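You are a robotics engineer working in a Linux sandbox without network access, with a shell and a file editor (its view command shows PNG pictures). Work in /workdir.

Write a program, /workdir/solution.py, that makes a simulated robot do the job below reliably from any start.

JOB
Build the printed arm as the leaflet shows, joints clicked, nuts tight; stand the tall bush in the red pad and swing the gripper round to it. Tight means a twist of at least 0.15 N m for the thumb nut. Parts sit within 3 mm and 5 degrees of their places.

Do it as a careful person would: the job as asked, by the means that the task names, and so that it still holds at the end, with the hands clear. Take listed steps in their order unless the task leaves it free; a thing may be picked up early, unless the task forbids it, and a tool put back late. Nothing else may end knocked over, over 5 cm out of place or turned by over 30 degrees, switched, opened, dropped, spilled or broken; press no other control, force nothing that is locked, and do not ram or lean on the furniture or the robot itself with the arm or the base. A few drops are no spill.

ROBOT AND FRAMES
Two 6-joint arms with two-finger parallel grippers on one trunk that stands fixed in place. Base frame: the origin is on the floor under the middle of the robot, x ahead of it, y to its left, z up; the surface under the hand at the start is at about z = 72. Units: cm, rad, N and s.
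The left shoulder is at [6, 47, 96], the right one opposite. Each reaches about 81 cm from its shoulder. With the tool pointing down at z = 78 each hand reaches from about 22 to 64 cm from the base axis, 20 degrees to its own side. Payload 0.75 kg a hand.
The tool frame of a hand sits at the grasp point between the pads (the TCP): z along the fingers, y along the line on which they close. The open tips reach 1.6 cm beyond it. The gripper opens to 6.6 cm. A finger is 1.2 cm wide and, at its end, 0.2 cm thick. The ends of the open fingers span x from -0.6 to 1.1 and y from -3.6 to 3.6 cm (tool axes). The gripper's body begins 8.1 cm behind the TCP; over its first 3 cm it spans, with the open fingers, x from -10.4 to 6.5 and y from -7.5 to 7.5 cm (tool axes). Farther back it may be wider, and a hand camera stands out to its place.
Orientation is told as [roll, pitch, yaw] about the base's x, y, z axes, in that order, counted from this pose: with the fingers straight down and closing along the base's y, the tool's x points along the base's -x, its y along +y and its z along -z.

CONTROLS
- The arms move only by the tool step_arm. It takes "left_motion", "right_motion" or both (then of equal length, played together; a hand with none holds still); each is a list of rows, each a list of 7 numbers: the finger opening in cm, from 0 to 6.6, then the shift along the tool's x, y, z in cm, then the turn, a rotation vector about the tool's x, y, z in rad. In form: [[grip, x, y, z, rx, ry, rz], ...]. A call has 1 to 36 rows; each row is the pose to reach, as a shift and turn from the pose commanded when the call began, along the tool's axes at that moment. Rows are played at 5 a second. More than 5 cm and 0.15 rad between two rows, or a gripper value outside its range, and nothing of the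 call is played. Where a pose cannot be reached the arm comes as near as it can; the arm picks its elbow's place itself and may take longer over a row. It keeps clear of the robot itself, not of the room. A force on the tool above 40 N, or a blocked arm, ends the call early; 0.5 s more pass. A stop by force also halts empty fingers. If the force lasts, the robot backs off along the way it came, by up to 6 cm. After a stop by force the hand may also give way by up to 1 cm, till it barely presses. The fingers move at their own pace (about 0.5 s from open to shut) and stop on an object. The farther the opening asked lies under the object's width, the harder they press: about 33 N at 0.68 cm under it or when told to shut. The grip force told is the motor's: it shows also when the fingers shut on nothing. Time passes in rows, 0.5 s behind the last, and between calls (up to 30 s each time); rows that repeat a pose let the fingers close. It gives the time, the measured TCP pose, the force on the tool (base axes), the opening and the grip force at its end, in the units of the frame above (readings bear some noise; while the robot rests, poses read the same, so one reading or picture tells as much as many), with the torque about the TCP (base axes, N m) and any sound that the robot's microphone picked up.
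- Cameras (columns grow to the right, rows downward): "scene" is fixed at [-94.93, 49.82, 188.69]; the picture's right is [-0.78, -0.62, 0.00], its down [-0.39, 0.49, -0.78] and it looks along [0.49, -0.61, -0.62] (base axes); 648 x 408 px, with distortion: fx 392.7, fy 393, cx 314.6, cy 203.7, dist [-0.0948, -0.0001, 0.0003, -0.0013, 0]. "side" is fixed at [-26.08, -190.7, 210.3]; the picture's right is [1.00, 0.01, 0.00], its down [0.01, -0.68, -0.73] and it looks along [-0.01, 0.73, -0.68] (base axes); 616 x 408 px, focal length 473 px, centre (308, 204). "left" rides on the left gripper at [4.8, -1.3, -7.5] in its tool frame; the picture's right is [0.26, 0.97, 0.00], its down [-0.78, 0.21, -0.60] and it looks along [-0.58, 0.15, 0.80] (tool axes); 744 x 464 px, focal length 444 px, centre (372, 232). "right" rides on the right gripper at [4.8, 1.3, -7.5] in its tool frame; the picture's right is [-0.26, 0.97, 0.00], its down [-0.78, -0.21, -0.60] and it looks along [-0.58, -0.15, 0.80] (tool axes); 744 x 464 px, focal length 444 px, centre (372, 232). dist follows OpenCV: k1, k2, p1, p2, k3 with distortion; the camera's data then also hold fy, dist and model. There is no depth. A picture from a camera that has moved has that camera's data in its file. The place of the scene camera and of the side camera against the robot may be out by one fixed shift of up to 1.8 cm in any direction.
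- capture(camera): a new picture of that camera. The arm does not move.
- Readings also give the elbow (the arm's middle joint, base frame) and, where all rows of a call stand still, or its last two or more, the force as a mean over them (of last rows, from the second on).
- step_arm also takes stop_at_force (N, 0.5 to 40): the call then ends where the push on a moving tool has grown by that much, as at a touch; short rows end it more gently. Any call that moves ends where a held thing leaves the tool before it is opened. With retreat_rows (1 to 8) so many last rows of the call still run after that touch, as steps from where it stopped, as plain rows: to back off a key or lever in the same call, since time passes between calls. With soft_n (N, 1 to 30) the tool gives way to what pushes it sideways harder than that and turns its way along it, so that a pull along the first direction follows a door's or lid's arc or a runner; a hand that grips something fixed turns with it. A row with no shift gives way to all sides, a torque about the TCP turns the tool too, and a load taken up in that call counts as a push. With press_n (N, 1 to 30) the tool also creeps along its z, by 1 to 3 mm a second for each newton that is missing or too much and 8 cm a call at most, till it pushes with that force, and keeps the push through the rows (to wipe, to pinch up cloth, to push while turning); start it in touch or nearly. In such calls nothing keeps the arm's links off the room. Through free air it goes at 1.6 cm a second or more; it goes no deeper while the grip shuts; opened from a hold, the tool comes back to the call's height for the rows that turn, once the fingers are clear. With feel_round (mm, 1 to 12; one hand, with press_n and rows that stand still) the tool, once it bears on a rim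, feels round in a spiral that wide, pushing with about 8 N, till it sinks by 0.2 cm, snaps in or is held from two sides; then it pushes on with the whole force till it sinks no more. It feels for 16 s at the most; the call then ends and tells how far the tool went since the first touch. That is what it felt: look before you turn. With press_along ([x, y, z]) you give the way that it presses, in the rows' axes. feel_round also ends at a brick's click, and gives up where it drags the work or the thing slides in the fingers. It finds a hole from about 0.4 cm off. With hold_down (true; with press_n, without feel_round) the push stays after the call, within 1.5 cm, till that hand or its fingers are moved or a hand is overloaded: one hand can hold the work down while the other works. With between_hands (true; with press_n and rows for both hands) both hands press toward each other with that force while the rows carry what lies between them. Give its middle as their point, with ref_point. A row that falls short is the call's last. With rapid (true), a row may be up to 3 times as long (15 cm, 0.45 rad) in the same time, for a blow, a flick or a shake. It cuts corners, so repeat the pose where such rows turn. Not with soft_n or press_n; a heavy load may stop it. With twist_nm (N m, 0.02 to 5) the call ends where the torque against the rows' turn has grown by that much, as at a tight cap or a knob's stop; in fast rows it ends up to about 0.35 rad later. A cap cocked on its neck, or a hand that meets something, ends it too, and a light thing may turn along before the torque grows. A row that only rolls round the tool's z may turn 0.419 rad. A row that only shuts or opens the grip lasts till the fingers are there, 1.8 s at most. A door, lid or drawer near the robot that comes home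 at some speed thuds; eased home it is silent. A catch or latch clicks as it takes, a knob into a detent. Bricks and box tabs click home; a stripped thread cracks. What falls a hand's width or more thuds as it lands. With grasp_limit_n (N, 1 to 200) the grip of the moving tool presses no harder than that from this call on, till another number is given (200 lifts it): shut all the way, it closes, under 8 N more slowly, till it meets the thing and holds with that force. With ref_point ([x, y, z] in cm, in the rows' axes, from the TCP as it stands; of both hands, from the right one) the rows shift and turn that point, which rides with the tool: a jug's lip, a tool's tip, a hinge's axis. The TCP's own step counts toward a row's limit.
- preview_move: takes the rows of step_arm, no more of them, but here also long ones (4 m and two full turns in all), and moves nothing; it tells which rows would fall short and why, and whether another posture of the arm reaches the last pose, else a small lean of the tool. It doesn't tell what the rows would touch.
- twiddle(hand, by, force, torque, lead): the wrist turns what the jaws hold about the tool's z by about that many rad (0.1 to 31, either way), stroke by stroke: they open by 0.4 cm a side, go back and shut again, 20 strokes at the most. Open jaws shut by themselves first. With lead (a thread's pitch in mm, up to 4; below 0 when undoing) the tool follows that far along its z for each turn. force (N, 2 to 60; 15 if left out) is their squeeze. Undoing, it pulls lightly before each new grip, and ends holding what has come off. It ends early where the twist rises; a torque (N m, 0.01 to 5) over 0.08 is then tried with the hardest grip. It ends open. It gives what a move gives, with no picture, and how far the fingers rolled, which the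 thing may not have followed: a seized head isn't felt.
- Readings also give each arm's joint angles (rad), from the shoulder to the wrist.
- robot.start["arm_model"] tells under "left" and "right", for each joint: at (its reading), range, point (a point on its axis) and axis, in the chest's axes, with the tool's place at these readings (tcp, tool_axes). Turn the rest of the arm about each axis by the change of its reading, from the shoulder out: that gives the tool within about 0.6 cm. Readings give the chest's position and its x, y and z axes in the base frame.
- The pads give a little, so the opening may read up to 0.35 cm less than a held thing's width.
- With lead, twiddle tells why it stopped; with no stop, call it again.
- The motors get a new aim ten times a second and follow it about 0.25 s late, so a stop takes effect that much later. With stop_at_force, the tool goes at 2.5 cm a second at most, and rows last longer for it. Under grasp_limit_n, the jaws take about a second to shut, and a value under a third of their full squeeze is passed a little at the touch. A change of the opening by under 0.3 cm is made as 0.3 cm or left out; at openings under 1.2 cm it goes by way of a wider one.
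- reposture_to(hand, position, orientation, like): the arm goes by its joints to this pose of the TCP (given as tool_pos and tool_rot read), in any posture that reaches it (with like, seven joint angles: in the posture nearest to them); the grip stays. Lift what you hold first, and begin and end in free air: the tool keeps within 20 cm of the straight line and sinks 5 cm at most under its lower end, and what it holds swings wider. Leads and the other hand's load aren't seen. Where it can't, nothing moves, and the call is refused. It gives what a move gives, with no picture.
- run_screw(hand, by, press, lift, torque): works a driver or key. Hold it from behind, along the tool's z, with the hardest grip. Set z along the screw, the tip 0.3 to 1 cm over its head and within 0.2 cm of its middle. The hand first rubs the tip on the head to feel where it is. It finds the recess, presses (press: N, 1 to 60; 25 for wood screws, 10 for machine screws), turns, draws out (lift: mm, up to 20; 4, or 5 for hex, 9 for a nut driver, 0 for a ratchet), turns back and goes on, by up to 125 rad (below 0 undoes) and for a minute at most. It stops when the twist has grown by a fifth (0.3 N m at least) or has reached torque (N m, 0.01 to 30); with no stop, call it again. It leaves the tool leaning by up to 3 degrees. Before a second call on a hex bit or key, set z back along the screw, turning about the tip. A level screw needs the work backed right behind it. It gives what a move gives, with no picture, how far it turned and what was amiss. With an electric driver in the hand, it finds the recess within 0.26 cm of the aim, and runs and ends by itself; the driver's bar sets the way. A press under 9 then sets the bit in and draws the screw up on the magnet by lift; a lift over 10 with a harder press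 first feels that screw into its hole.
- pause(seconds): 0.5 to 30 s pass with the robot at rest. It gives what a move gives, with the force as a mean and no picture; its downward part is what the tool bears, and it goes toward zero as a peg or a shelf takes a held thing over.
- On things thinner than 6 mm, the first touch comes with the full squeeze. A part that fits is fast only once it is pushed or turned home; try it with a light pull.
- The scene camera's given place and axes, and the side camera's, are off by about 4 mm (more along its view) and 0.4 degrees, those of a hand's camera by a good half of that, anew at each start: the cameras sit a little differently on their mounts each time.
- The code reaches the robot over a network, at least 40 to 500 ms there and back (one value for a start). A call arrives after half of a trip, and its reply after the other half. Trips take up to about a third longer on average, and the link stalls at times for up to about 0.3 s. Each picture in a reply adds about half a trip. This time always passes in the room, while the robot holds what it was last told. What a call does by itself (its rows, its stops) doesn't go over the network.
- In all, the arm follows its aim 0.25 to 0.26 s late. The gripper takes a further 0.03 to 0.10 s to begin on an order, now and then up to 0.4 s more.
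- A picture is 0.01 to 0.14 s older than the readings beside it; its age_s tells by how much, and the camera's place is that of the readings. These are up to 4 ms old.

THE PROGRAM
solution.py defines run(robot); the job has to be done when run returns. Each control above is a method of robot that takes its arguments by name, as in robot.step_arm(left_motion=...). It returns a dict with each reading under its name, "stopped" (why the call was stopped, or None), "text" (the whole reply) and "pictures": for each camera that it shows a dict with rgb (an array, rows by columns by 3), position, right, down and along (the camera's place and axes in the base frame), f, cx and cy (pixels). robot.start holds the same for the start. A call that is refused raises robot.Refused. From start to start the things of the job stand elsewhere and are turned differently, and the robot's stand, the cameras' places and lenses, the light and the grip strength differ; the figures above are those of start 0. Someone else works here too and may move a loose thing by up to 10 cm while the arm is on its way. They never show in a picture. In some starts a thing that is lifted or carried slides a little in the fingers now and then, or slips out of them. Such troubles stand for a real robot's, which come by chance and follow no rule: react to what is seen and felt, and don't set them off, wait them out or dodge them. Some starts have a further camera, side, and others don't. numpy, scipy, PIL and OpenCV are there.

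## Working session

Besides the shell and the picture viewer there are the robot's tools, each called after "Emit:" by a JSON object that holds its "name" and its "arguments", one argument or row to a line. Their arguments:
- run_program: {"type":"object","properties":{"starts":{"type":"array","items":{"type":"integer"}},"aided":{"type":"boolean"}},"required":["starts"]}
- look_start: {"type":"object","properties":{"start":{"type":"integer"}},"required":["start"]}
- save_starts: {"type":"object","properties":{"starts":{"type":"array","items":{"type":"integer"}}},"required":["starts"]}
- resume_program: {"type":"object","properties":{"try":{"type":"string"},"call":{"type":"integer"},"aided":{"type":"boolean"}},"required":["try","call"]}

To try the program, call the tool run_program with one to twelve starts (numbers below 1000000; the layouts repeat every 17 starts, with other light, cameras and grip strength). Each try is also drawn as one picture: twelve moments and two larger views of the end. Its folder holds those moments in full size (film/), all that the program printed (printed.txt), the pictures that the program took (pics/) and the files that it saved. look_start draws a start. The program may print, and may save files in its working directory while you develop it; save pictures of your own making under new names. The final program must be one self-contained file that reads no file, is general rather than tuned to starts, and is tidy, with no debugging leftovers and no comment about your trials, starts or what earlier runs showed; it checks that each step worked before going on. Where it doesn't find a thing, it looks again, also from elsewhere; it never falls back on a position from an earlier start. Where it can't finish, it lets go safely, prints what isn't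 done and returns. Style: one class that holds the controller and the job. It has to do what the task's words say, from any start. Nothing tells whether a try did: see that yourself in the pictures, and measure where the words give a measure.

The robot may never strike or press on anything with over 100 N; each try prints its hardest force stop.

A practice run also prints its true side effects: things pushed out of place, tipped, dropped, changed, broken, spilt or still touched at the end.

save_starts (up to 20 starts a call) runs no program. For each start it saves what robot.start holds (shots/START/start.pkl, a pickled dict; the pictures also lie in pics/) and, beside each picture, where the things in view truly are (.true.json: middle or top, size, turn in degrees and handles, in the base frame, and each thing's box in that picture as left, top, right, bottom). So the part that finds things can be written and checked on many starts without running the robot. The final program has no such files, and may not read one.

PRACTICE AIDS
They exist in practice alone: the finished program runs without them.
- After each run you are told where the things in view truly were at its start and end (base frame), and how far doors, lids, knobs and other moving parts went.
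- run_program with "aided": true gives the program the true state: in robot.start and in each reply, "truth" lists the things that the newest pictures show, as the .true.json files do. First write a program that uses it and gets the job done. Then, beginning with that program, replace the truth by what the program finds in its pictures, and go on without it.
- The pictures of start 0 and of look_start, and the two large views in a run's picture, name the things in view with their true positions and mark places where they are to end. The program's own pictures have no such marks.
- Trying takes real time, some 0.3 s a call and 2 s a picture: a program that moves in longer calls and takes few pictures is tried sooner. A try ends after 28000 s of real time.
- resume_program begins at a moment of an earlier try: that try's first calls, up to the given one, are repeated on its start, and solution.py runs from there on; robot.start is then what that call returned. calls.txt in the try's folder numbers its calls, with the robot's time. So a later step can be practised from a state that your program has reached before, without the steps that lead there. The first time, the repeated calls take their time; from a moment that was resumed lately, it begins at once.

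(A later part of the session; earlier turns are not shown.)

```bash
cd /workdir && cat src/p3.py
```

```text
class ArmBuilder:
    """The controller and the job.

    A node is a hand, a camera or a thing. Each but a hand has a pose in its parent's frame, and
    each has six places in the filter's state for the twist by which that pose is corrected.
    """

    def __init__(self, robot):
        self.robot = robot
        self.state, self.doubt = np.zeros(0), np.zeros((0, 0))
        self.nodes, self.arms, self.gone = {}, {}, {'hub'}
        for hand, side in (("left", -1), ("right", 1)):
            shoulder = np.add(robot.start["chest position"], [6, -47 * side, 0])
            read, picture = tool_reading(robot.start, hand), robot.start["pictures"][hand]
            mount = inverse(read) @ frame(picture["right"], picture["down"], picture["along"], picture["position"])
            joints = backward(shoulder, read, joint_reading(robot.start, hand))
            self.arms[hand] = Record(shoulder=shoulder, mount=mount, joints=joints, aim=forward(shoulder, joints + DROOP),
                                     rest=DROOP, way=np.zeros(6),
                                     grip=OPEN, opening=robot.start[hand + "_grip_width"], errors=self.widen(ARM_ERRORS),
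                                     view=view_of(picture), calibrated=False)
            self.add(hand, None, HERE, WANDER)
            self.add(hand + " camera", hand, mount, MOUNT)

    # -------------------------------------------------------------- the estimate

    def widen(self, sigmas):
        self.state = np.r_[self.state, np.zeros(len(sigmas))]
        self.doubt = block_diag(self.doubt, np.diag(np.square(sigmas)))
        return slice(len(self.state) - len(sigmas), len(self.state))

    def add(self, name, parent, local, sigmas, kind=None):
        self.nodes[name] = Record(parent=parent, local=local, slot=self.widen(sigmas), kind=kind, score=0.0, lost=False)

    def things(self):
        return [name for name, node in self.nodes.items() if node.kind and not node.lost]

    def root(self, name):
        return name if self.nodes[name].parent in (None, "table") else self.root(self.nodes[name].parent)

    def bend(self, hand, joints):
        """By how much the joints truly stand off their readings."""
        arm = self.arms[hand]
        errors = self.state[arm.errors]
        return errors[:6] + errors[6:] * levers(arm.shoulder, joints)

    def joints(self, hand):
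        return self.arms[hand].joints + self.bend(hand, self.arms[hand].joints)

    def pose(self, name):
        if name == "table":
            return shift(z=TABLE)
        node = self.nodes[name]
        base = self.pose(node.parent) if node.parent else forward(self.arms[name].shoulder, self.joints(name))
        return base @ node.local @ pose_of(self.state[node.slot])

    def rates(self, name):
        """The twist of a node in the base frame for a change of each place of the state."""
        if name == "table":
            return np.zeros((6, len(self.state)))
        node = self.nodes[name]
        rates = self.rates(node.parent or "table")
        rates[:, node.slot] = adjoint(self.pose(name))
        if not node.parent:
            arm = self.arms[name]
            columns = jacobian(arm.shoulder, self.joints(name))
            rates[:, arm.errors] = np.c_[columns, columns * levers(arm.shoulder, arm.joints)]
        return rates

    def between(self, base, name):
        return inverse(self.pose(base)) @ self.pose(name)

    def link(self, base, name):
        """Like rates, for a node's pose against another's, in its own axes."""
        return adjoint(inverse(self.pose(name))) @ (self.rates(name) - self.rates(base))

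    def doubt_between(self, base, name):
        link = self.link(base, name)
        return link @ self.doubt @ link.T

    def learn(self, base, name, pose, info, pull=0.0):
        """Takes in that a node lies at about this pose in another's frame."""
        before = self.state.copy()
        for _ in range(3):
            link, miss = self.link(base, name), twist_of(inverse(pose) @ self.between(base, name))
            gain = self.doubt @ link.T @ inverse(np.eye(6) + info @ link @ self.doubt @ link.T)
            self.state = before + gain @ (pull - info @ (miss + link @ (before - self.state)))
            if norm(miss[:3]) < 0.3 and norm(miss[3:]) < 0.02:
                break
        self.doubt -= gain @ info @ link @ self.doubt
        self.doubt = (self.doubt + self.doubt.T) / 2

    def loosen(self, name, sigmas, point=(0, 0, 0)):
        """Takes in that a node may have shifted, and turned about a point of it."""
        slot, axes = self.nodes[name].slot, adjoint(shift(*point))
        self.doubt[slot, slot] += axes * np.square(sigmas) @ axes.T

    def attach(self, name, parent):
        """From now on a thing moves with another parent."""
        node, link, local = self.nodes[name], self.link(parent, name), self.between(parent, name)
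        self.doubt[node.slot] = link @ self.doubt
        self.doubt[:, node.slot] = self.doubt @ link.T
        node.parent, node.local, self.state[node.slot] = parent, local, 0

    def put(self, name, parent, local, sigmas):
        """Starts a thing's estimate anew."""
        node = self.nodes[name]
        node.parent, node.local, node.lost = parent, local, False
        self.state[node.slot] = self.doubt[node.slot] = self.doubt[:, node.slot] = 0
        self.loosen(name, sigmas)

    def moved(self, hand, read, like):
        """Takes in a new reading of a tool's pose; what the model of the arm misses changes as it travels."""
        arm, slot = self.arms[hand], self.nodes[hand].slot
        joints = backward(arm.shoulder, read, like)
        kept = np.exp(-norm((joints - arm.joints) * TRAVEL))
        arm.joints = joints
        self.state[slot] *= kept
        self.doubt[slot] *= kept
        self.doubt[:, slot] *= kept
        self.loosen(hand, WANDER * np.sqrt(1 - kept ** 2))

    # -------------------------------------------------------------- looking

    def arm_bodies(self, hand):
        arm, tool = self.arms[hand], self.pose(hand)
        return [(jaws(round(arm.opening, 1)), tool), (palm(hand), tool), (LINK, chain(arm.shoulder, self.joints(hand))[3][0])]

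    def snap(self, hand):
        """A new picture, with a mask of what no arm covers."""
        view, arm = view_of(self.robot.capture(camera=hand)["pictures"][hand]), self.arms[hand]
        self.moved(hand, view.told @ inverse(arm.mount), arm.joints)
        view.hand, view.camera, arm.view = hand, hand + " camera", view
        view.free = ~grown(silhouette(view, jaws(round(arm.opening, 1)), self.between(view.camera, hand)), 6)
        return view

    def shown(self, view, body, pose, others, most=420):
        """The edges of a body that show; its pose and the others' count in the camera's frame."""
        edges = outline_from(body, inverse(pose)[:3, 3], most)
        points = carry(pose, edges[:, :3])
        keep = within(view, project(view, points), 6) & (points[:, 2] > 2)
        for other, place, margin in others:
            if keep.any():
                back = inverse(place)
                keep[keep] = ~hides(other, carry(back, points[keep]), back[:3, 3], margin)
        return edges[keep]

    def blockers(self, camera, hand, without=None):
        """All that may hide something from a hand's camera at a pose, in the camera's frame."""
        bodies = [(self.nodes[name].kind.body, self.pose(name), 0.0) for name in self.things() if name != without]
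        bodies += [(body, pose, 0.15) for body, pose in self.arm_bodies(OTHER[hand])]
        own = jaws(round(self.arms[hand].opening, 1)), self.between(hand + " camera", hand), 0.06
        return [own] + [(body, inverse(camera) @ pose, margin) for body, pose, margin in bodies]

    def track(self, view, name, slack_=0.0, start=HERE):
        """Fits a thing to a picture, from where it is thought to be."""
        body, camera = self.nodes[name].kind.body, self.pose(view.camera)
        others = self.blockers(camera, view.hand, name)
        result = fit(view, inverse(camera) @ self.pose(name) @ start, lambda pose: self.shown(view, body, pose, others),
                     self.doubt_between(view.camera, name) + np.diag(np.square(slack_) * np.ones(6)))
        if result:
            result.whole = len(result.edges) / max(1, len(outline_from(body, inverse(result.pose)[:3, 3], 420)))
        return result

    def study(self, view, first=()):
        """Learns from all things that a picture shows; gives the score of each that should show."""
        ranges = {name: carry(self.between(view.camera, name), self.nodes[name].kind.body.centre) for name in self.things()}
        sizes = {name: self.nodes[name].kind.body.radius / norm(at) for name, at in ranges.items()}
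        ahead = [name for name, at in ranges.items() if norm(at) < 45 and unit(at)[2] + sizes[name] > 0.7 and name != "leaflet"]
        scores = {}
        for name in sorted(ahead, key=lambda name: (name not in first, -sizes[name])):
            result = self.track(view, name)
            if result:
                scores[name] = result.score
                if result.score > 0.75 * self.nodes[name].kind.score and result.surprise < 6 and (len(result.edges) > 45 or result.scatter < 3):
                    self.learn(view.camera, name, result.pose, result.info, result.pull)
                elif self.loose(name) and len(result.edges) > 60 and result.whole > 0.7:
                    self.nodes[name].lost = True
                self.report(view, name, result)
        return scores

    def loose(self, name):
        return self.nodes[name].parent == "table" and name not in ("stand", "leaflet")

    def look(self, hand, first=()):
        return self.study(self.snap(hand), first)

    def report(self, view, name, result):
        pass

    def calibrate(self, view):
        """Learns how the camera sits on its hand from the edges of the jaws."""
        body = jaws(round(self.arms[view.hand].opening, 2))
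        result = fit(view, self.between(view.camera, view.hand), lambda pose: self.shown(view, body, pose, []),
                     self.doubt_between(view.camera, view.hand))
        if result and result.score > GOOD:
            self.learn(view.camera, view.hand, result.pose, result.info, result.pull)
            self.arms[view.hand].calibrated = True
        self.report(view, view.hand, result)

    def search(self, view, wanted):
        """Looks in a picture for things that are wanted, and enters those that it finds."""
        camera = self.pose(view.camera)
        others = self.blockers(camera, view.hand)
        view.unclaimed = np.ones_like(view.free)
        for body, pose, margin in others:
            mask = view.free if margin else view.unclaimed
            mask &= ~grown(silhouette(view, body, pose), 4)
        axes = adjoint(inverse(camera)) @ self.rates(view.camera)
        found = []
        for kind in dict.fromkeys(map(kind_of, wanted)):
            sort = KINDS[kind]
            for rest in sort.rests:
                for pose in guesses(view, camera, sort, rest):
                    back = adjoint(inverse(pose)) @ axes
                    flat = adjoint(inverse(rest)) * np.multiply(ON_TABLE, [1, 1, 1, 1, 1, 0.01 if sort.round else 1])
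                    flat[:, 5] *= min(1, 5 * sort.step / sort.body.radius)
                    doubt = anchored(back @ self.doubt @ back.T + flat @ flat.T, pose, sort.spot, sort.step)
                    result = fit(view, pose, lambda at: self.shown(view, sort.body, at, others), doubt)
                    if result:
                        found.append((kind, rest, result))
        for kind, rest, result in sorted(found, key=lambda entry: -entry[2].score):
            sort = KINDS[kind]
            names = [name for name in wanted if kind_of(name) == kind and name not in self.things()]
            result.sighted, result.inside, result.ring = stands_out(view, sort, result.pose)
            result.place = camera @ result.pose
            result.taken = bool(names and result.score > sort.score and result.inside > sort.filled and result.ring > sort.bare and result.sighted > sort.sighted
                                and self.vacant(sort.body, camera @ result.pose))
            self.report(view, kind + "?", result)
            if result.taken:
                self.enter(view, names[0], rest, result)
                camera = self.pose(view.camera)
                view.unclaimed &= ~grown(silhouette(view, sort.body, result.pose), 4)

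    def vacant(self, body, pose):
        middle = carry(pose, body.pieces[0].mean(0))
        return all(distance(self.nodes[name].kind.body, carry(inverse(self.pose(name)), middle)) > 0.3 for name in self.things())

    def enter(self, view, name, rest, result):
        """Takes a thing that was found on the table into the estimate."""
        sort = KINDS[kind_of(name)]
        pose = self.between("table", view.camera) @ result.pose @ inverse(rest)
        local = shift(*pose[:2, 3]) @ turn(bearing(pose[:3, 0]) * Z) @ rest
        if name not in self.nodes:
            self.add(name, "table", local, np.zeros(6), sort)
        self.put(name, "table", local, np.zeros(6))
        flat = adjoint(inverse(rest)) * np.multiply(ON_TABLE, [4, 4, 1, 1, 1, 0.01 if sort.round else 1])
        self.doubt[self.nodes[name].slot, self.nodes[name].slot] = flat @ flat.T
        if name != "leaflet":
            self.learn(view.camera, name, result.pose, result.info, result.pull)
        if name == "stand":
            self.add("hub", "stand", HUB_START, [0.02, 0.02, 0.02, 0.002, 0.002, 0.03], KINDS["hub"])
```

```bash
cd /workdir && cat src/p4.py src/p5.py
```

```text
    # -------------------------------------------------------------- moving

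    def take(self, reply):
        for hand, arm in self.arms.items():
            self.moved(hand, tool_reading(reply, hand), joint_reading(reply, hand))
            arm.opening = max(0.0, reply[hand + "_grip_width"])
        return reply

    def lead(self, hand):
        """How far the command of each joint lies ahead of its reading."""
        arm = self.arms[hand]
        return backward(arm.shoulder, arm.aim, arm.joints) - arm.joints

    def play(self, hand, poses, grip=None, touching=False, **options):
        """Commands the tool through poses.

        way tells to which side of its friction each joint is loaded, and rest is the lead of its
        command that would hold it in the middle.
        """
        arm = self.arms[hand]
        grips = np.broadcast_to(arm.grip if grip is None else grip, len(poses))
        rows = [[float(g), *map(float, twist_of(inverse(arm.aim) @ pose))] for g, pose in zip(grips, poses)]
        for step in np.diff([backward(arm.shoulder, pose, arm.joints) for pose in (arm.aim, *poses)], axis=0):
            arm.way = np.clip(arm.way + step / FRICTION, -1, 1)
        reply = self.take(self.robot.step_arm(**{hand + "_motion": rows}, **options))
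        arm.grip, arm.aim = grips[-1], poses[-1]
        if reply["stopped"]:
            arm.aim, arm.rest, arm.way = tool_reading(reply, hand), DROOP, np.clip(-DROOP / FRICTION, -1, 1)
        elif not touching:
            arm.rest = np.clip(self.lead(hand) - arm.way * FRICTION, DROOP - 0.035, DROOP + 0.035)
        return reply

    def follow(self, hand, corners, pace=1.0, grip=None, **options):
        """Commands the joints along straight lines through corners, starting and ending gently."""
        arm = self.arms[hand]
        path = densify([backward(arm.shoulder, arm.aim, arm.joints), *corners], 0.02)
        poses = chain(arm.shoulder, path)[-1]
        steps = np.array([twist_of(step) for step in inverse(poses[:-1]) @ poses[1:]])
        cost = np.max([norm(steps[:, :3], axis=1) / 4, norm(steps[:, 3:], axis=1) / 0.125,
                       np.abs(np.diff(path, axis=0)).max(1) / 0.2], 0)
        cost = np.r_[0, np.cumsum(cost + 1e-9)] / pace
        count = int(cost[-1] + min(2, 3 * cost[-1])) + 1
        speeds = np.minimum(np.minimum(np.arange(count) + 1, count - np.arange(count)), 3)
        marks = cost[-1] * np.cumsum(speeds) / speeds.sum()
        poses = chain(arm.shoulder, np.array([np.interp(marks, cost, angles) for angles in path.T]).T)[-1]
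        if grip is not None and grip != arm.grip:
            poses = np.r_[[arm.aim], poses]
        for part in np.array_split(poses, 1 + (len(poses) - 1) // 35):
            reply = self.play(hand, part, grip, **options)
            if reply["stopped"]:
                break
        return reply

    def reading_for(self, hand, joints):
        return joints - self.bend(hand, joints - self.bend(hand, joints))

    def obstacles(self, skip=()):
        """The things that no hand holds."""
        names = [name for name in self.things() if name not in skip and self.root(name) not in self.arms]
        return [(PLATFORM, HERE)] + [(self.nodes[name].kind.body, self.pose(name)) for name in names]

    def load(self, hand):
        """What a hand holds, with its pose in the tool's frame."""
        return [(self.nodes[name].kind.body, self.between(hand, name)) for name in self.things() if self.root(name) == hand]

    def room(self, hand, joints, obstacles, opening=None, load=(), enough=2.5):
        """For a stack of true joint angles, the arm's least distance from the table and from obstacles."""
        frames = chain(self.arms[hand].shoulder, joints)
        opening = self.arms[hand].opening if opening is None else opening
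        parts = [(jaws(round(opening, 1)), frames[-1], 0.0), (palm(hand), frames[-1], 0.6), (LINK, frames[3], 1.0)]
        room = np.full(len(frames[0]), enough)
        for body, poses, spare in parts + [(body, frames[-1] @ held, 0.0) for body, held in load]:
            room = np.minimum(room, carry(poses, body.corners)[..., 2].min(1) - TABLE - spare)
            middles = carry(poses, [body.centre])[:, 0]
            for other, place in obstacles:
                if norm(middles - carry(place, other.centre), axis=1).min() < body.radius + other.radius + enough:
                    room = np.minimum(room, gaps(body, inverse(place) @ poses, other, enough + spare) - spare)
        return room

    def other_arm(self, hand):
        other = OTHER[hand]
        return self.arm_bodies(other) + [(body, self.pose(other) @ held) for body, held in self.load(other)]

    def route(self, hand, goal, opening):
        """Corners of a free way to true joint angles, or None."""
        shoulder, start = self.arms[hand].shoulder, self.joints(hand)
        obstacles, load = self.obstacles() + self.other_arm(hand), self.load(hand)
        ends = [forward(shoulder, joints) for joints in (start, goal)]
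        least = self.room(hand, np.array([start, goal]), obstacles, opening, load)

        @lru_cache(maxsize=None)
        def free(first, last):
            path = densify([first, last], 0.04)
            places = chain(shoulder, path)[-1][:, :3, 3]
            needed = [room - 0.2 + 0.2 * norm(places - end[:3, 3], axis=1) for room, end in zip(least, ends)]
            return np.all(self.room(hand, path, obstacles, opening, load) >= np.minimum(np.min(needed, 0), 2.2))

        def exits(pose, joints):
            away = [shift(z=rise) @ pose @ shift(z=-back) for rise, back in ((0, 7), (7, 0), (8, 8), (16, 5), (24, 12), (12, 18))]
            return [joints] + [q for q in (backward(shoulder, pose, joints) for pose in away) if slack(q) > 0]

        high = [[], [backward(shoulder, parked(hand))], [(start + goal) / 2 + [0, -0.45, 0.1, 0, 0, 0]]]
        ways = [[start, a, *via, b, goal] for a in exits(ends[0], start) for b in exits(ends[1], goal) for via in high]
        for way in sorted(ways, key=lambda way: norm(np.diff(way, axis=0) * TRAVEL, axis=1).sum()):
            if all(free(tuple(a), tuple(b)) for a, b in zip(way, way[1:])):
                return way[1:]

    def make_way(self, hand, poses):
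        """Parks the other arm if it is near any of these poses."""
        joints = np.array([backward(self.arms[hand].shoulder, pose) for pose in poses])
        others = self.other_arm(hand)
        if np.any(self.room(hand, joints, others, OPEN, enough=4) < self.room(hand, joints, [], OPEN, enough=4)):
            self.travel(OTHER[hand], parked(OTHER[hand]), insist=False)

    def travel(self, hand, pose, grip=None, insist=True):
        """Goes to a pose by a free way; arrives within a centimetre or so."""
        arm = self.arms[hand]
        goal, opening = backward(arm.shoulder, pose), arm.opening if grip is None else max(grip, arm.opening)
        way = self.route(hand, goal, opening)
        if way is None and insist:
            self.travel(OTHER[hand], parked(OTHER[hand]), insist=False)
            way = self.route(hand, goal, opening)
        if way is None:
            raise RuntimeError(f"no free way for the {hand} arm")
        last = [corner for corner in [self.joints(hand), *way] if norm(corner - goal) > 1e-6][-1:] or [goal]
        corners = [self.reading_for(hand, corner) + DROOP for corner in way]
        corners[-1] = corners[-1] + FRICTION * np.clip((goal - last[0]) / 0.02, -1, 1)
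        if self.follow(hand, corners, grip=grip)["stopped"]:
            raise RuntimeError(f"the {hand} arm was stopped on its way")
        arm.aim = blend(arm.aim, forward(arm.shoulder, arm.joints + DROOP + arm.way * FRICTION), 0.4)
        arm.rest = self.lead(hand) - arm.way * FRICTION

    def facing(self, hand, point, distance_, axes, row=120):
        """The tool's pose, with these axes, from which a point shows in a row of the picture."""
        ray = carry(self.nodes[hand + " camera"].local, distance_ * unit(np.array([0, (row - 232) / 444, 1])))
        return shift(*(point - carry(axes, ray))) @ axes

    def stride(self, hand, steps, pace, grip=None, push=None, **options):
        """Turns the joints by steps, with the command of each ahead by its friction.

        push is a force and its point, for a tool that bears on something on its way.
        """
        arm, corners = self.arms[hand], []
        at, way = arm.joints + arm.rest, arm.way
        for step in steps:
            step = step * ((step * way > 0) | (np.abs(step) > 0.0008))
            way = np.where(step != 0, np.sign(step), way)
            lead = way * FRICTION + (self.strain(hand, at + self.bend(hand, at), *push) if push else 0)
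            corners += [at + lead, at + step + lead]
            at = at + step
        return self.follow(hand, corners + [at] * bool(push), pace, grip, touching=bool(push), **options)

    def strain(self, hand, joints, force, point):
        """The lead of each joint's command that makes the tool push with a force at a point."""
        return jacobian(self.arms[hand].shoulder, joints).T @ np.r_[force, np.cross(point, force)] / STIFFNESS

    def glide(self, hand, pose, pace=0.4, grip=None, **options):
        """Goes straight to a nearby pose."""
        now, joints = self.pose(hand), self.joints(hand)
        miss = twist_of(inverse(now) @ pose)
        count = 1 + int(norm(miss[:3]) / 1.5 + norm(miss[3:]) / 0.15)
        path = [backward(self.arms[hand].shoulder, blend(now, pose, n / count), joints) for n in range(count + 1)]
        return self.stride(hand, np.diff(path, axis=0), pace, grip, **options)

    def nudge(self, hand, pose, point):
        """A small step toward a pose, most exact at a point; shoulder and elbow aren't reversed for a trifle."""
        arm, at, weights = self.arms[hand], shift(*point), np.array([1, 1, 1, 7, 7, 7])
        miss = np.r_[weights * twist_of(inverse(at) @ pose @ inverse(self.pose(hand)) @ at), np.zeros(6)]
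        rates = np.r_[weights[:, None] * (adjoint(inverse(at)) @ jacobian(arm.shoulder, self.joints(hand))), 2 * np.eye(6)]
        stiff = np.sign(arm.way) * [0, 1, 1, 0, 0, 0]
        step = lsq_linear(rates, miss, (np.where(stiff > 0, 0, -1), np.where(stiff < 0, 0, 1)))
        if step.cost > 0.03:
            step = lsq_linear(rates, miss)
        return self.stride(hand, [step.x], 0.2)

    def advance(self, hand, goal, point, axis, till=0.0, patience=4):
        """Steps along an axis that ends at a goal of the tool, till so far from it; False where it stalls.

        The point, in the tool's frame, is the one to keep on the line.
        """
        arm, stalls, nearest = self.arms[hand], 0, np.inf
        for _ in range(40):
            miss = carry(goal, point) - carry(self.pose(hand), point)
            left, stalls = miss @ axis, stalls + 1
            if left < nearest - 0.08:
                stalls, nearest, rest = 0, left, arm.rest
            self.trace(hand, left, miss - left * axis)
            if left < till + 0.06 or stalls >= patience:
                break
            wanted = max(till, left - 0.3) * axis + 0.3 * (miss - left * axis)
            if self.nudge(hand, shift(*-wanted) @ goal, carry(self.pose(hand), point))["stopped"]:
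                return False
        arm.rest = rest
        return left < till + 0.06

    def trace(self, *values):
        pass

    def grip(self, hand, opening):
        return self.play(hand, [self.arms[hand].aim] * 2, opening)

    def bear(self, hand, pose, force, point, pace=0.15, **options):
        """Aims for a pose while the tool, which touches something at a point, pushes on it with a force."""
        arm, joints = self.arms[hand], self.joints(hand)
        goal, lead = arm.joints + backward(arm.shoulder, pose, joints) - joints, self.strain(hand, joints, force, point)
        return self.follow(hand, [goal + arm.rest + lead + np.clip(lead, -FRICTION, FRICTION)], pace, touching=True, **options)

    # -------------------------------------------------------------- finding things

    def missing(self):
        return [name for name in NAMES if name not in self.things() and name not in self.gone]

    def scan(self, view):
        """Tracks what a picture shows, and searches it for what is missing."""
        if not self.arms[view.hand].calibrated:
            self.calibrate(view)
        self.study(view, ["stand"])
        if "stand" not in self.nodes:
            self.search(view, ["stand"])
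        if "stand" in self.nodes and self.missing():
            self.search(view, self.missing())

    def survey(self, wanted, thorough=False):
        """Looks over the table till the wanted things are found, each round from other sides."""
        for lap, swing in enumerate((0, 0.5, -0.4)):
            for hand, side in (("right", -1), ("left", 1)):
                for x, y, azimuth, tilt in SURVEY:
                    if not set(wanted) & set(self.missing()) and (lap or not thorough):
                        return
                    pose = self.facing(hand, np.array([x, side * y, TABLE]), 36, pointing(-side * (azimuth + swing), tilt))
                    if self.ease(hand, [pose])[0] < np.inf:
                        self.travel(hand, pose, OPEN)
                        self.scan(self.snap(hand))
                self.travel(hand, parked(hand))
        if set(wanted) & set(self.missing()):
            raise RuntimeError("not found: " + ", ".join(sorted(set(wanted) & set(self.missing()))))

    # -------------------------------------------------------------- planning

    def ease(self, hand, poses, opening=OPEN, obstacles=None, least=1.5, spare=0.02):
        """A cost for each pose of the tool; infinite where it is out of reach or without the least room."""
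        shoulder, obstacles = self.arms[hand].shoulder, self.obstacles() if obstacles is None else obstacles
        poses = np.array(poses)
        reached = norm(carry(poses, [-HAND * Z])[:, 0] - shoulder, axis=1) < UPPER_ARM + FOREARM
        joints, costs = np.zeros((len(poses), 6)), np.full(len(poses), np.inf)
        for n in np.flatnonzero(reached):
            joints[n] = backward(shoulder, poses[n])
            left = slack(joints[n] - self.state[self.arms[hand].errors][:6])
            if left > spare:
                costs[n] = 0.25 / (left + 0.1)
        good = np.flatnonzero(costs < np.inf)
        if len(good):
            room = self.room(hand, joints[good], obstacles, opening)
            costs[good] += np.where(room > least, 0.6 / np.maximum(room, 0.01), np.inf)
        return costs

    def ease_at_work(self, hand, tools, opening, obstacles, away):
        """Like ease, for a hand whose fingertips have to come very near things; away are the poses that it comes from."""
        costs = np.zeros(len(tools))
        for weight, poses, least in ((0.2, tools, 0.05), (0.8, tools @ shift(z=-1.3), 0.3), (0.3, away, 0.3)):
            good = costs < np.inf
            if good.any():
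                costs[good] += weight * self.ease(hand, poses[good], opening, obstacles, least)
        return costs

    def pick_costs(self, hand, name, poses, which=None):
        """The cost of gripping a thing that lies at each of some poses, in each way or in some."""
        grasps, poses = grasps_of(kind_of(name)), np.array(poses)
        grasps = grasps if which is None else [grasps[n] for n in which]
        obstacles, costs = self.obstacles([name]), np.zeros((len(poses), len(grasps)))
        for opening in {grasp.opening for grasp in grasps}:
            alike = [n for n, grasp in enumerate(grasps) if grasp.opening == opening]
            tools = (poses[:, None] @ np.array([grasps[n].pose for n in alike])).reshape(-1, 4, 4)
            costs[:, alike] = self.ease_at_work(hand, tools, opening, obstacles, tools @ shift(z=-APPROACH)).reshape(len(poses), -1)
        return costs + [0.5 * grasp.cost + 0.1 * grasp.roll for grasp in grasps]

    def seat_costs(self, hand, name, seat, free):
        """For each way to hold a thing, the least cost of seating it, and the seat's turn for that."""
        grasps, turns = grasps_of(kind_of(name)), twins(kind_of(name))
        obstacles, up = self.obstacles([name]), seat[:3, 2]
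        costs = np.zeros((len(grasps), len(turns)))
        for width in {grasp.width for grasp in grasps}:
            which = [n for n, grasp in enumerate(grasps) if grasp.width == width]
            tools = np.array([seat @ twin @ grasps[n].pose for n in which for twin in turns])
            _, first, again = np.unique(tools.round(3) + 0.0, axis=0, return_index=True, return_inverse=True)
            cost = self.ease_at_work(hand, tools[first], width + 0.4, obstacles, shift(*(free + HOVER) * up) @ tools[first])
            costs[which] = cost[again.ravel()].reshape(len(which), -1)
        costs += np.array([np.inf if grasp.cost >= 3 else grasp.cost + 0.3 * grasp.roll for grasp in grasps])[:, None]
        return costs.min(1), [turns[n] for n in costs.argmin(1)]

    def outlook(self, hand, name, others):
        """A pose from which a hand's camera best tells how a thing stands to others."""
        poses = {thing: self.pose(thing) for thing in (name, *others)}
        point = poses[name][:3, 3]
        radial = bearing(point - self.arms[hand].shoulder)
        tools = np.array([self.facing(hand, point, reach, pointing(radial + swing, tilt, roll), 190)
                          for swing in np.linspace(-1.5, 1.5, 11) for reach in (16, 22)
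                          for tilt, roll in ((0.15, 0), (0.5, 0), (0.85, 0), (1.0, PI), (1.45, PI))])
        costs = self.ease(hand, tools, least=2.2)
        good = np.flatnonzero(costs < np.inf)
        joints = np.array([backward(self.arms[hand].shoulder, tools[n]) for n in good]).reshape(-1, 6)
        good = good[self.room(hand, joints, self.other_arm(hand), OPEN, enough=4.5) > 4] if len(good) else good
        prior = inverse(self.doubt_between(others[0], name) + 1e-8 * np.eye(6))
        view, best = self.arms[hand].view, (np.inf, None)
        for n in good:
            camera, infos = tools[n] @ self.nodes[hand + " camera"].local, []
            for thing, pose in poses.items():
                seen = inverse(camera) @ pose
                edges = self.shown(view, self.nodes[thing].kind.body, seen, self.blockers(camera, hand, thing), 120)
                axes = adjoint(inverse(pose) @ poses[name])
                info = information(seen, edges, edge_terms(view, seen, edges)[2], 0.5)[0] if len(edges) > 12 else 0 * prior
                infos.append(axes.T @ info @ axes + np.eye(6))
            doubt = inverse(0.3 * prior + inverse(inverse(infos[0]) + inverse(sum(infos[1:]))))
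            cost = np.sqrt(np.diag(doubt) @ [1, 1, 0.3, 2, 2, 4]) + 0.004 * costs[n]
            best = min(best, (cost, n), key=lambda entry: entry[0])
        return None if best[1] is None else tools[best[1]]

    # -------------------------------------------------------------- taking things up

    def confirm(self, hand, name):
        """Whether a thing is seen where it was; a thing that looks much alike both ways round is tried both ways."""
        view, node = self.snap(hand), self.nodes[name]
        if kind_of(name) in ("foot", "column", "bracket"):
            results = [self.track(view, name, [0.1, 0.1, 0, 0, 0, 0.03], start) for start in (HERE, turn(PI * Z))]
            if all(results) and results[1].score > results[0].score + 0.01:
                self.put(name, "table", self.between("table", name) @ turn(PI * Z), ON_TABLE / [5, 5, 1, 1, 1, 5])
        score = self.study(view, [name]).get(name, 0)
        if score < 0.8 * node.kind.score:
            node.lost = True
            self.search(view, self.missing())
            return False
        return True

    def pick(self, hand, name, grasp):
        """Grips a thing and lifts it; False if it isn't there or isn't held."""
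        arm = self.arms[hand]
        tool = self.pose(name) @ grasp.pose
        self.make_way(hand, [tool, tool @ shift(z=-APPROACH)])
        self.travel(hand, tool @ shift(z=-APPROACH), OPEN)
        if not self.confirm(hand, name) or norm(self.pose(name) @ grasp.pose - tool) > 1.5:
            return False
        self.glide(hand, self.pose(name) @ grasp.pose @ shift(z=-1.6), grip=grasp.opening)
        if self.look(hand, [name]).get(name, 1) < 0.2 or self.nodes[name].lost:
            self.nodes[name].lost = True
            return False
        tool = self.pose(name) @ grasp.pose
        self.advance(hand, tool, PINCH, tool[:3, 2], patience=2)
        self.grip(hand, 0)
        if abs(arm.opening - grasp.width + 0.15) > 0.4:
            self.grip(hand, grasp.opening)
            self.glide(hand, self.pose(hand) @ shift(z=-APPROACH))
            self.loosen(name, ON_TABLE / [4, 4, 1, 1, 1, 2])
            return False
        arm.width = arm.opening
        self.attach(name, hand)
        pinch = grasp.pose @ shift(*PINCH)
        self.shake(name, pinch, [0.08, 0.3, 0.08, 0.05, 0.04, 0.05])
        rows = adjoint(inverse(pinch))[[1, 3, 5]] / [[0.04], [0.02], [0.02]]
        self.learn(hand, name, inverse(grasp.pose), rows.T @ rows)
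        self.glide(hand, shift(z=3) @ self.pose(hand))
        return self.still_held(hand, name)

    def shake(self, name, pinch, sigmas):
        """Takes in that a held thing may have shifted; pinch is the frame of the grip in the thing's."""
        slot, axes = self.nodes[name].slot, adjoint(pinch)
        self.doubt[slot, slot] += axes * np.square(sigmas) @ axes.T

    def still_held(self, hand, name):
        """Looks where a held thing sits in the jaws now."""
        arm, node = self.arms[hand], self.nodes[name]
        if arm.opening < arm.width - 0.45 or arm.opening < 0.15:
            node.lost, node.parent = True, "table"
            return False
        view, pinch = self.snap(hand), self.between(name, hand) @ shift(*PINCH)
        self.shake(name, pinch, [0.03, 0.01, 0.03, 0.004, 0.015, 0.004])
        result = self.track(view, name)
        if result and result.score < max(0.85 * node.score, 0.75 * node.kind.score):
            self.shake(name, pinch, [0.25, 0.02, 0.25, 0.02, 0.12, 0.02])
        node.score = self.study(view, [name]).get(name, 0)
        return True
```

```bash
cd /workdir && cat src/p6.py; cat dev/harness.py dev/main.py
```

```text
    # -------------------------------------------------------------- putting things in place

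    def miss(self, task):
        """The twist from a seat to its thing."""
        return twist_of(inverse(task.seat) @ self.between(task.parent, task.name))

    def tool_for(self, task, height):
        """The tool's pose that brings a held thing to a height above its seat."""
        return self.pose(task.parent) @ task.seat @ shift(z=height) @ self.between(task.name, task.hand)

    def watch(self, task, hands=None):
        for hand in hands or task.eyes:
            self.look(hand, [task.parent, task.name])

    def post(self, task):
        """Brings the other hand's camera to where it best sees a thing and what it goes on."""
        pose = self.outlook(OTHER[task.hand], task.name, [task.parent])
        task.eyes = [task.hand]
        if pose is not None:
            self.travel(OTHER[task.hand], pose, OPEN, insist=False)
            task.eyes.append(OTHER[task.hand])
            self.watch(task, task.eyes[1:])

    def lower(self, task, height, patience=4):
        axis = -(self.pose(task.parent) @ task.seat)[:3, 2]
        return self.advance(task.hand, self.tool_for(task, 0), self.between(task.hand, task.name)[:3, 3], axis, height, patience)

    def jostle(self, task, amount=1.0):
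        """Takes in that a touch may have turned the hub and shifted a thing in the jaws."""
        self.loosen("hub", [0, 0, 0, 0, 0, 0.02 * amount])
        if self.nodes[task.name].parent == task.hand:
            pinch = self.between(task.name, task.hand) @ shift(*PINCH)
            self.shake(task.name, pinch, amount * np.array([0.05, 0.02, 0.05, 0.01, 0.03, 0.01]))

    def press(self, task, most):
        """Pushes a held thing toward its seat, harder each time that it stalls."""
        force, up = 2, (self.pose(task.parent) @ task.seat)[:3, 2]
        for _ in range(30):
            height = self.miss(task)[2]
            reply = self.bear(task.hand, self.tool_for(task, height - 0.3), -force * up, self.pose(task.name)[:3, 3])
            task.clicked |= "click" in reply["text"]
            self.trace2(task, "bear %d" % force, reply)
            if height - self.miss(task)[2] < 0.06:
                force += 3 if force < 5 else 5
            if force > most or task.clicked or reply["stopped"]:
                break
        self.jostle(task)
        self.watch(task)
        self.trace2(task, "looked")
        self.bear(task.hand, self.pose(task.hand), 0 * Z, self.pose(task.name)[:3, 3], 0.3)

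    def trace2(self, *values):
        pass

    def bring(self, task):
        """Carries a held thing to just above its seat; False if it is lost on the way."""
        hover = self.tool_for(task, task.free + HOVER)
        self.make_way(task.hand, [hover, self.tool_for(task, 0)])
        self.travel(task.hand, hover)
        return self.still_held(task.hand, task.name)

    def insert(self, task):
        """Carries a held thing to its seat and pushes it home; False if it doesn't get there."""
        if not self.bring(task):
            return False
        self.post(task)
        for _ in range(5):
            self.lower(task, task.free + 0.7)
            self.watch(task)
            self.trace2(task, "above")
            self.lower(task, max(0.1, task.free - 0.5))
            self.trace2(task, "lowered")
            self.press(task, min(10, task.push))
            if self.miss(task)[2] < task.free - 0.35:
                if task.push > 10 and not task.clicked:
                    self.press(task, task.push)
                return True
            self.glide(task.hand, self.tool_for(task, task.free + 1.3))
        return False

    def upright(self, name):
        """A thing's pose in the table's frame, if it came to rest there."""
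        pose = self.between("table", name)
        return shift(*pose[:2, 3]) @ turn(bearing(pose[:3, 0]) * Z) @ self.nodes[name].kind.rests[0]

    def release(self, task):
        """Lets go of a thing at its seat and draws the hand back."""
        hand = task.hand
        self.attach(task.name, task.parent)
        self.grip(hand, min(OPEN, self.arms[hand].opening + 0.6))
        self.loosen(task.name, [0.05, 0.05, 0.1, 0.02, 0.02, 0.02])
        if task.parent == "table":
            self.loosen(task.name, [0.1, 0.1, 0.2, 0.1, 0.1, 0.03])
            self.learn("table", task.name, self.upright(task.name), np.diag([0, 0, 1, 1, 1, 0] / ON_TABLE ** 2))
        self.glide(hand, self.pose(hand) @ shift(z=-4))
        self.watch(task)
        self.trace2(task, "released")

    # -------------------------------------------------------------- nuts

    def strokes_for(self, name, point):
        """The hand, its tilt and the azimuths with which a nut at a point gets the longest stroke."""
        obstacles, ways = self.obstacles([name]), []
        for hand, tilt in product(self.arms, np.radians([22, 30, 38, 46, 54])):
            azimuths = bearing(point - self.arms[hand].shoulder) + np.radians(np.arange(72, -73, -6))
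            costs = self.ease(hand, [pinching(point, azimuth, tilt) for azimuth in azimuths], NUT_OPENING, obstacles, least=0.27, spare=0.12)
            for span in np.split(np.arange(len(costs)), np.flatnonzero(costs == np.inf)):
                span = span[costs[span] < np.inf]
                ways.append((len(span) - 6 * tilt, hand, tilt, azimuths[span]))
        _, hand, tilt, azimuths = max(ways, key=lambda way: way[0])
        if len(azimuths) < 5:
            raise RuntimeError(f"no room to turn the {name}")
        return hand, tilt, azimuths

    def sweep(self, hand, poses, rest, force=None, pace=1.0, grip=None):
        """Turns the tool through poses, with the joints' friction allowed for; gives the torque against that."""
        joints, point = self.joints(hand), carry(poses[0], PINCH)
        path = [backward(self.arms[hand].shoulder, pose, joints) for pose in poses]
        corners = [self.reading_for(hand, angles) + rest + FRICTION * np.clip((angles - before) / 0.01, -1, 1)
                   + (0 if force is None else self.strain(hand, angles, force, point)) for before, angles in zip([joints] + path, path)]
        reply = self.follow(hand, corners, pace, grip, touching=force is not None, rapid=pace > 1)
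        return np.dot(reply[hand + "_moment"], poses[-1][:3, 2]) / poses[-1][2, 2]

    def tighten(self, task):
        """Turns a nut down, stroke by stroke, till two strokes running meet the full twist.

        The hand leans the hub on its stop meanwhile, so that the hub doesn't turn instead.
        """
        name, node = task.name, self.nodes[task.name]
        hand, tilt, azimuths = self.strokes_for(name, (self.pose(task.parent) @ task.seat)[:3, 3])
        arm, firm, astray = self.arms[hand], 0, True
        task.hand, task.eyes = hand, [hand]
        self.put(name, task.parent, task.seat @ shift(z=self.miss(task)[2]), [0.02, 0.02, 0.05, 0.01, 0.01, 0.01])

        def poses():
            return [pinching(self.pose(name)[:3, 3], azimuth, tilt) for azimuth in azimuths]

        self.trace2(task, "strokes %s %.0f %s" % (hand, np.degrees(tilt), np.degrees(azimuths[[0, -1]])))
        self.make_way(hand, poses())
        for stroke in range(int(25 * PI / np.ptp(azimuths))):
            if astray:
                self.travel(hand, shift(z=2.5) @ poses()[0], NUT_OPENING)
                self.watch(task)
                self.advance(hand, poses()[0], PINCH, -Z)
                rest = arm.rest
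            elif stroke % 4 == 0:
                self.watch(task)
            path, height = poses(), self.miss(task)[2]
            lean = 6 * unit(np.cross(Z, (self.pose(name) - self.pose("hub"))[:3, 3])) - Z
            self.grip(hand, 0)
            if abs(arm.opening - 2.07) < 0.2:
                start = 0
                if height < 0.17:
                    loose = self.sweep(hand, path[:1], rest, lean)
                    twists = [self.sweep(hand, path[n:n + 1], rest, lean) - loose for n in (2, 3)]
                    firm, start = firm + 1 if max(twists) > TWIST else 0, 4
                    self.trace2(task, "probe %.2f %s" % (loose, np.round(twists, 2)))
                if firm < 2:
                    end = self.sweep(hand, path[start:], rest, lean, 1.0 if start else 1.8)
                    node.local = node.local @ shift(z=-min(PITCH * np.ptp(azimuths) / 2 / PI, max(height, 0)))
                    self.loosen(name, [0, 0, 0.01, 0, 0, 0])
                    self.trace2(task, "end %.2f %s" % (end, (10 * (carry(self.pose(hand), PINCH) - carry(path[0], PINCH))).round(1)))
                arm.rest = rest
                self.bear(hand, self.pose(hand), 0 * Z, self.pose(name)[:3, 3], 1.0)
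            self.jostle(task, 0.5)
            if firm == 2:
                self.grip(hand, NUT_OPENING)
                self.glide(hand, shift(z=3) @ self.pose(hand))
                self.watch(task)
                return self.miss(task)[2] < 0.15
            self.sweep(hand, poses()[::-1], rest, None, 1.8, NUT_OPENING)
            rest = (rest + arm.rest) / 2
            off = carry(self.pose(hand), PINCH) - carry(poses()[0], PINCH)
            astray = norm(off) > 0.35
            self.trace2(task, "back %s" % (10 * off).round(1))
            if astray:
                self.glide(hand, shift(z=2) @ self.pose(hand))
        return False

    # -------------------------------------------------------------- the job

    def spare(self, kind_):
        return [name for name in self.things() if kind_of(name) == kind_ and self.loose(name)]

    def plan(self, step):
        """The best way toward a step: straight to the seat, or to a spot on the table from which that can be done."""
        names, grasps = self.spare(step.kind), grasps_of(step.kind)
        seating = {hand: self.seat_costs(hand, names[0], self.pose(step.parent) @ step.seat, step.free) for hand in self.arms}
        picking = {(hand, name): self.pick_costs(hand, name, [self.pose(name)])[0] for hand, name in product(self.arms, names)}
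        costs = {(hand, name): cost + seating[hand][0] for (hand, name), cost in picking.items()}
        hand, name = min(costs, key=lambda key: costs[key].min())
        n = np.argmin(costs[hand, name])
        task = Record(**vars(step), name=name, hand=hand, grasp=grasps[n], cost=costs[hand, name][n], clicked=False)
        task.seat = step.seat @ seating[hand][1][n]
        if task.cost > min(cost.min() for cost in picking.values()) + min(cost.min() for cost, _ in seating.values()) + REGRASP:
            name = min(picking, key=lambda key: picking[key].min())[1]
            aside = self.plan_aside(name, {hand: cost for hand, (cost, _) in seating.items()})
            task = min(task, aside, key=lambda task: task.cost)
        if task.cost == np.inf:
            raise RuntimeError(f"no way to hold the {step.kind}")
        return task

    def free_spots(self, name):
        """Poses on the table at which a thing lies well clear of all others."""
        sort, obstacles = self.nodes[name].kind, self.obstacles([name])
        middle = shift(*-sort.body.centre * [1, 1, 0]) @ sort.rests[0]
        yaws = [0] if sort.round else np.arange(12) * PI / 6
        poses = np.array([shift(x, y, TABLE) @ turn(yaw * Z) @ middle for x, y, yaw in product(range(30, 51, 5), range(-28, 22, 6), yaws)])
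        room = np.min([gaps(sort.body, inverse(place) @ poses, body, 3) for body, place in obstacles], 0)
        return poses[room > 2.5]

    def plan_aside(self, name, seating):
        """The best way to move a thing to a spot from which it can be taken to its seat."""
        spots, grasps = self.free_spots(name), grasps_of(kind_of(name))
        onward, best = np.full(len(spots), np.inf), Record(cost=np.inf)
        for hand, costs in seating.items():
            which = [n for n in np.argsort(costs)[:12:2] if costs[n] < np.inf]
            onward = np.minimum(onward, np.min(self.pick_costs(hand, name, spots, which) + costs[which], 1, initial=np.inf))
        for hand in self.arms:
            picking = self.pick_costs(hand, name, [self.pose(name)])[0]
            which, good = np.argsort(picking)[:12], np.argsort(onward)[:60]
            costs = self.pick_costs(hand, name, spots[good], which) + picking[which] + onward[good, None]
            if costs.min(initial=np.inf) < best.cost:
                spot, n = np.unravel_index(np.argmin(costs), costs.shape)
                best = Record(name=name, hand=hand, grasp=grasps[which[n]], cost=costs.min(), parent="table",
                              seat=shift(z=-TABLE) @ spots[good[spot]], free=0.3, push=2, clicked=False)
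        return best

    def lay(self, task):
        """Carries a held thing to a spot on the table and leaves it there."""
        task.eyes = [task.hand]
        if not self.bring(task):
            return
        self.lower(task, 0.1, patience=2)
        self.press(task, task.push)
        self.release(task)

    def mount(self, step):
        for _ in range(6):
            self.survey([name for name in NAMES if kind_of(name) == step.kind])
            task = self.plan(step)
            self.trace2(task, "plan %s %s to %s %.1f w%.1f t%.0f r%.0f" % (task.name, task.hand, task.parent, task.cost, task.grasp.width, np.degrees(task.grasp.tilt), task.grasp.roll))
            if self.pick(task.hand, task.name, task.grasp):
                self.trace2(task, "picked")
                if task.parent != "table":
                    break
                self.lay(task)
        else:
            raise RuntimeError(f"the {step.kind} couldn't be picked up")
        if not self.insert(task):
            raise RuntimeError(f"the {step.kind} doesn't go on")
        self.release(task)
        if "nut" in step.kind and not self.tighten(task):
            raise RuntimeError(f"the {step.kind} isn't tight")

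# ---------------------------------------------------------------- dev harness
import pickle, time, os, json, traceback
np.set_printoptions(linewidth=200, suppress=True, precision=2)
class Proxy:
    def __init__(s, robot): s.r=robot; s.n=0; s.t=0; s.start=robot.start; s.Refused=robot.Refused; s.b=None; s.truth=None
    def __getattr__(s, name):
        f=getattr(s.r,name)
        def call(**k):
            s.n+=1; r=f(**k); s.t=r.get('t',s.t)
            if r.get('truth'): s.truth=r['truth']
            extra=[l for l in r['text'].split('\n') if l and not l.startswith(('left_','right_','t:','chest','left joints','right joints','stops so far'))]
            if extra and name!='capture': s.b.log('   !',name,' | '.join(extra)[:300],[k for k in r if not k.startswith(('left','right')) and k not in('t','text','pictures','stopped','truth','chest position','chest axes')])
            return r
        return call
def overlay(view,results,S=1):
    im=cv2.resize(np.clip(view.rgb,0,255).astype(np.uint8)[:,:,::-1].copy(),None,fx=S,fy=S,interpolation=cv2.INTER_CUBIC)
    for name,r in results:
        if r is None: continue
        px,n,_=edge_terms(view,r.pose,r.edges); o,w=match(view,px,n,1.0)
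        for p,ww in zip(px,w): cv2.circle(im,tuple(np.round(((p+.5)*S-.5)*16).astype(int)),14,(255,0,255) if ww>.25 else (0,255,255),-1,cv2.LINE_AA,4)
        cv2.putText(im,'%s %.2f'%(name,r.score),tuple((np.clip(px.mean(0),[0,12],[650,460])*S).astype(int)),0,0.5,(0,0,255),1,cv2.LINE_AA)
    return im
_view_of=view_of
def view_of(p):
    v=_view_of(p); v.rgb=np.asarray(p['rgb']); v.res=[]; return v
class Dev(ArmBuilder):
    def log(s,*a):
        with open('log.txt','a') as f: print('%d %.0f'%(s.robot.n,s.robot.t),*a,file=f)
    def report(s,view,name,r):
        if r is not None and (not name.endswith('?') or r.taken): view.res.append((name,r))
    def snap(s,hand):
        s.flush(); v=super().snap(hand); v.n=s.robot.n; s.last=v; return v
    def flush(s):
        v=getattr(s,'last',None); s.last=None
        if v is not None and v.res:
            os.makedirs('ov',exist_ok=True); cv2.imwrite('ov/%04d.jpg'%v.n,overlay(v,v.res,2),[1,88])
            with open('fits.txt','a') as f: print(v.n,v.hand,'; '.join('%s %.2f n%d sc%.1f su%.1f'%(n,r.score,len(r.edges),r.scatter,r.surprise) for n,r in v.res),file=f)
    def save(s,tag=''):
        s.flush(); d={k:v for k,v in s.__dict__.items() if k not in('robot','last')}
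        d['nodes']={n:Record(**{**v.__dict__,'kind':bool(v.kind)}) for n,v in s.nodes.items()}
        d['arms']={n:Record(**{**a.__dict__,'view':Record(centre=a.view.centre,focus=a.view.focus,size=a.view.size)}) for n,a in s.arms.items()}
        os.makedirs('ck',exist_ok=True); pickle.dump(d,open('ck/%d.pkl'%s.robot.n,'wb')); s.log('CHECKPOINT',tag)
def dev_builder(robot):
    P=Proxy(robot); cfg=open('/workdir/dev/resume.txt').read().split()
    if cfg and robot.start.get('t',1)>0:
        b=Dev.__new__(Dev); b.__dict__.update(pickle.load(open('/workdir/runs/%s/ck/%s.pkl'%tuple(cfg[:2]),'rb'))); b.robot=P; P.n=int(cfg[1])
        for n,v in b.nodes.items(): v.kind=KINDS[kind_of(n)] if v.kind else None
        b.resumed=True
    else: b=Dev(P); b.resumed=False
    P.b=b
    return b
def _play(s,hand,poses,grip=None,touching=False,**o):
    before=s.arms[hand].joints; r=ArmBuilder.play(s,hand,poses,grip,touching,**o)
    with open('leads.txt','a') as f: print(json.dumps([s.robot.n,hand,bool(touching),len(s.load(hand)),len(poses),list(s.arms[hand].joints),list(s.arms[hand].joints-before),list(s.lead(hand)),list(s.arms[hand].rest)]),file=f)
    return r
Dev.play=_play
def _trace(s,hand,left,side): s.log('     adv %.1f'%(left*10),side*10,'rest',(s.arms[hand].rest*1000).round(0))
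Dev.trace=_trace

def _tru(b,near):
    t=min(b.robot.truth,key=lambda t:norm(np.subtract(t['centre'],near))) if b.robot.truth else None
    return '' if not t else '%s y%s t%s'%(t['centre'],t.get('yaw'),t.get('tilt'))
def _trace2(s,task,tag,r=None):
    extra=''
    if r: extra='F %s'%np.round(r[task.hand+'_force'])
    elif tag in('above','looked','released'): extra='sd %s hub %.1f %s'%((np.sqrt(np.diag(s.doubt_between(task.parent,task.name)))*[10,10,10,57,57,57]).round(1),np.degrees(twist_of(inverse(HUB_START)@s.between('stand','hub'))[5]),_tru(s,carry(s.pose(task.name),s.nodes[task.name].kind.body.centre)))
    if tag=='picked': extra='open %.2f inhand %s'%(s.arms[task.hand].opening,(twist_of(task.grasp.pose@s.between(task.hand,task.name))*[10,10,10,57,57,57]).round(1))
    if tag.startswith('back'): extra=_tru(s,s.pose(task.name)[:3,3])
    m='' if tag.startswith(('plan','picked')) else (s.miss(task)*[10,10,10,57,57,57]).round(1)
    s.log(' ',tag,m,extra)
    if tag in('picked','released'): s.task=task; s.phase=tag; s.save(tag+' '+task.name)
Dev.trace2=_trace2
def run(robot):
    b=dev_builder(robot); t0=time.time()
    cfg=dict(l.split('=') for l in open('/workdir/dev/cfg.txt').read().split())
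    try:
        if not b.resumed: b.survey(NAMES,True); b.done=0; b.phase=None; b.save('survey')
        if not hasattr(b,'done'): b.done=1; b.phase=None
        if b.phase=='picked' and b.task.parent=='table': b.lay(b.task)
        elif b.phase and b.task.parent!='table':
            task=b.task
            if b.phase=='picked':
                assert b.insert(task); b.release(task)
            if 'nut' in task.name: assert b.tighten(task)
            b.done+=1
        while b.done<int(cfg.get('till',16)):
            if b.done not in eval(cfg.get('skip','()')): b.mount(STEPS[b.done])
            b.done+=1; b.phase=None; b.save('step %d real %.0f'%(b.done,time.time()-t0))
    except Exception: b.log(traceback.format_exc()[-900:])
    b.flush()
```

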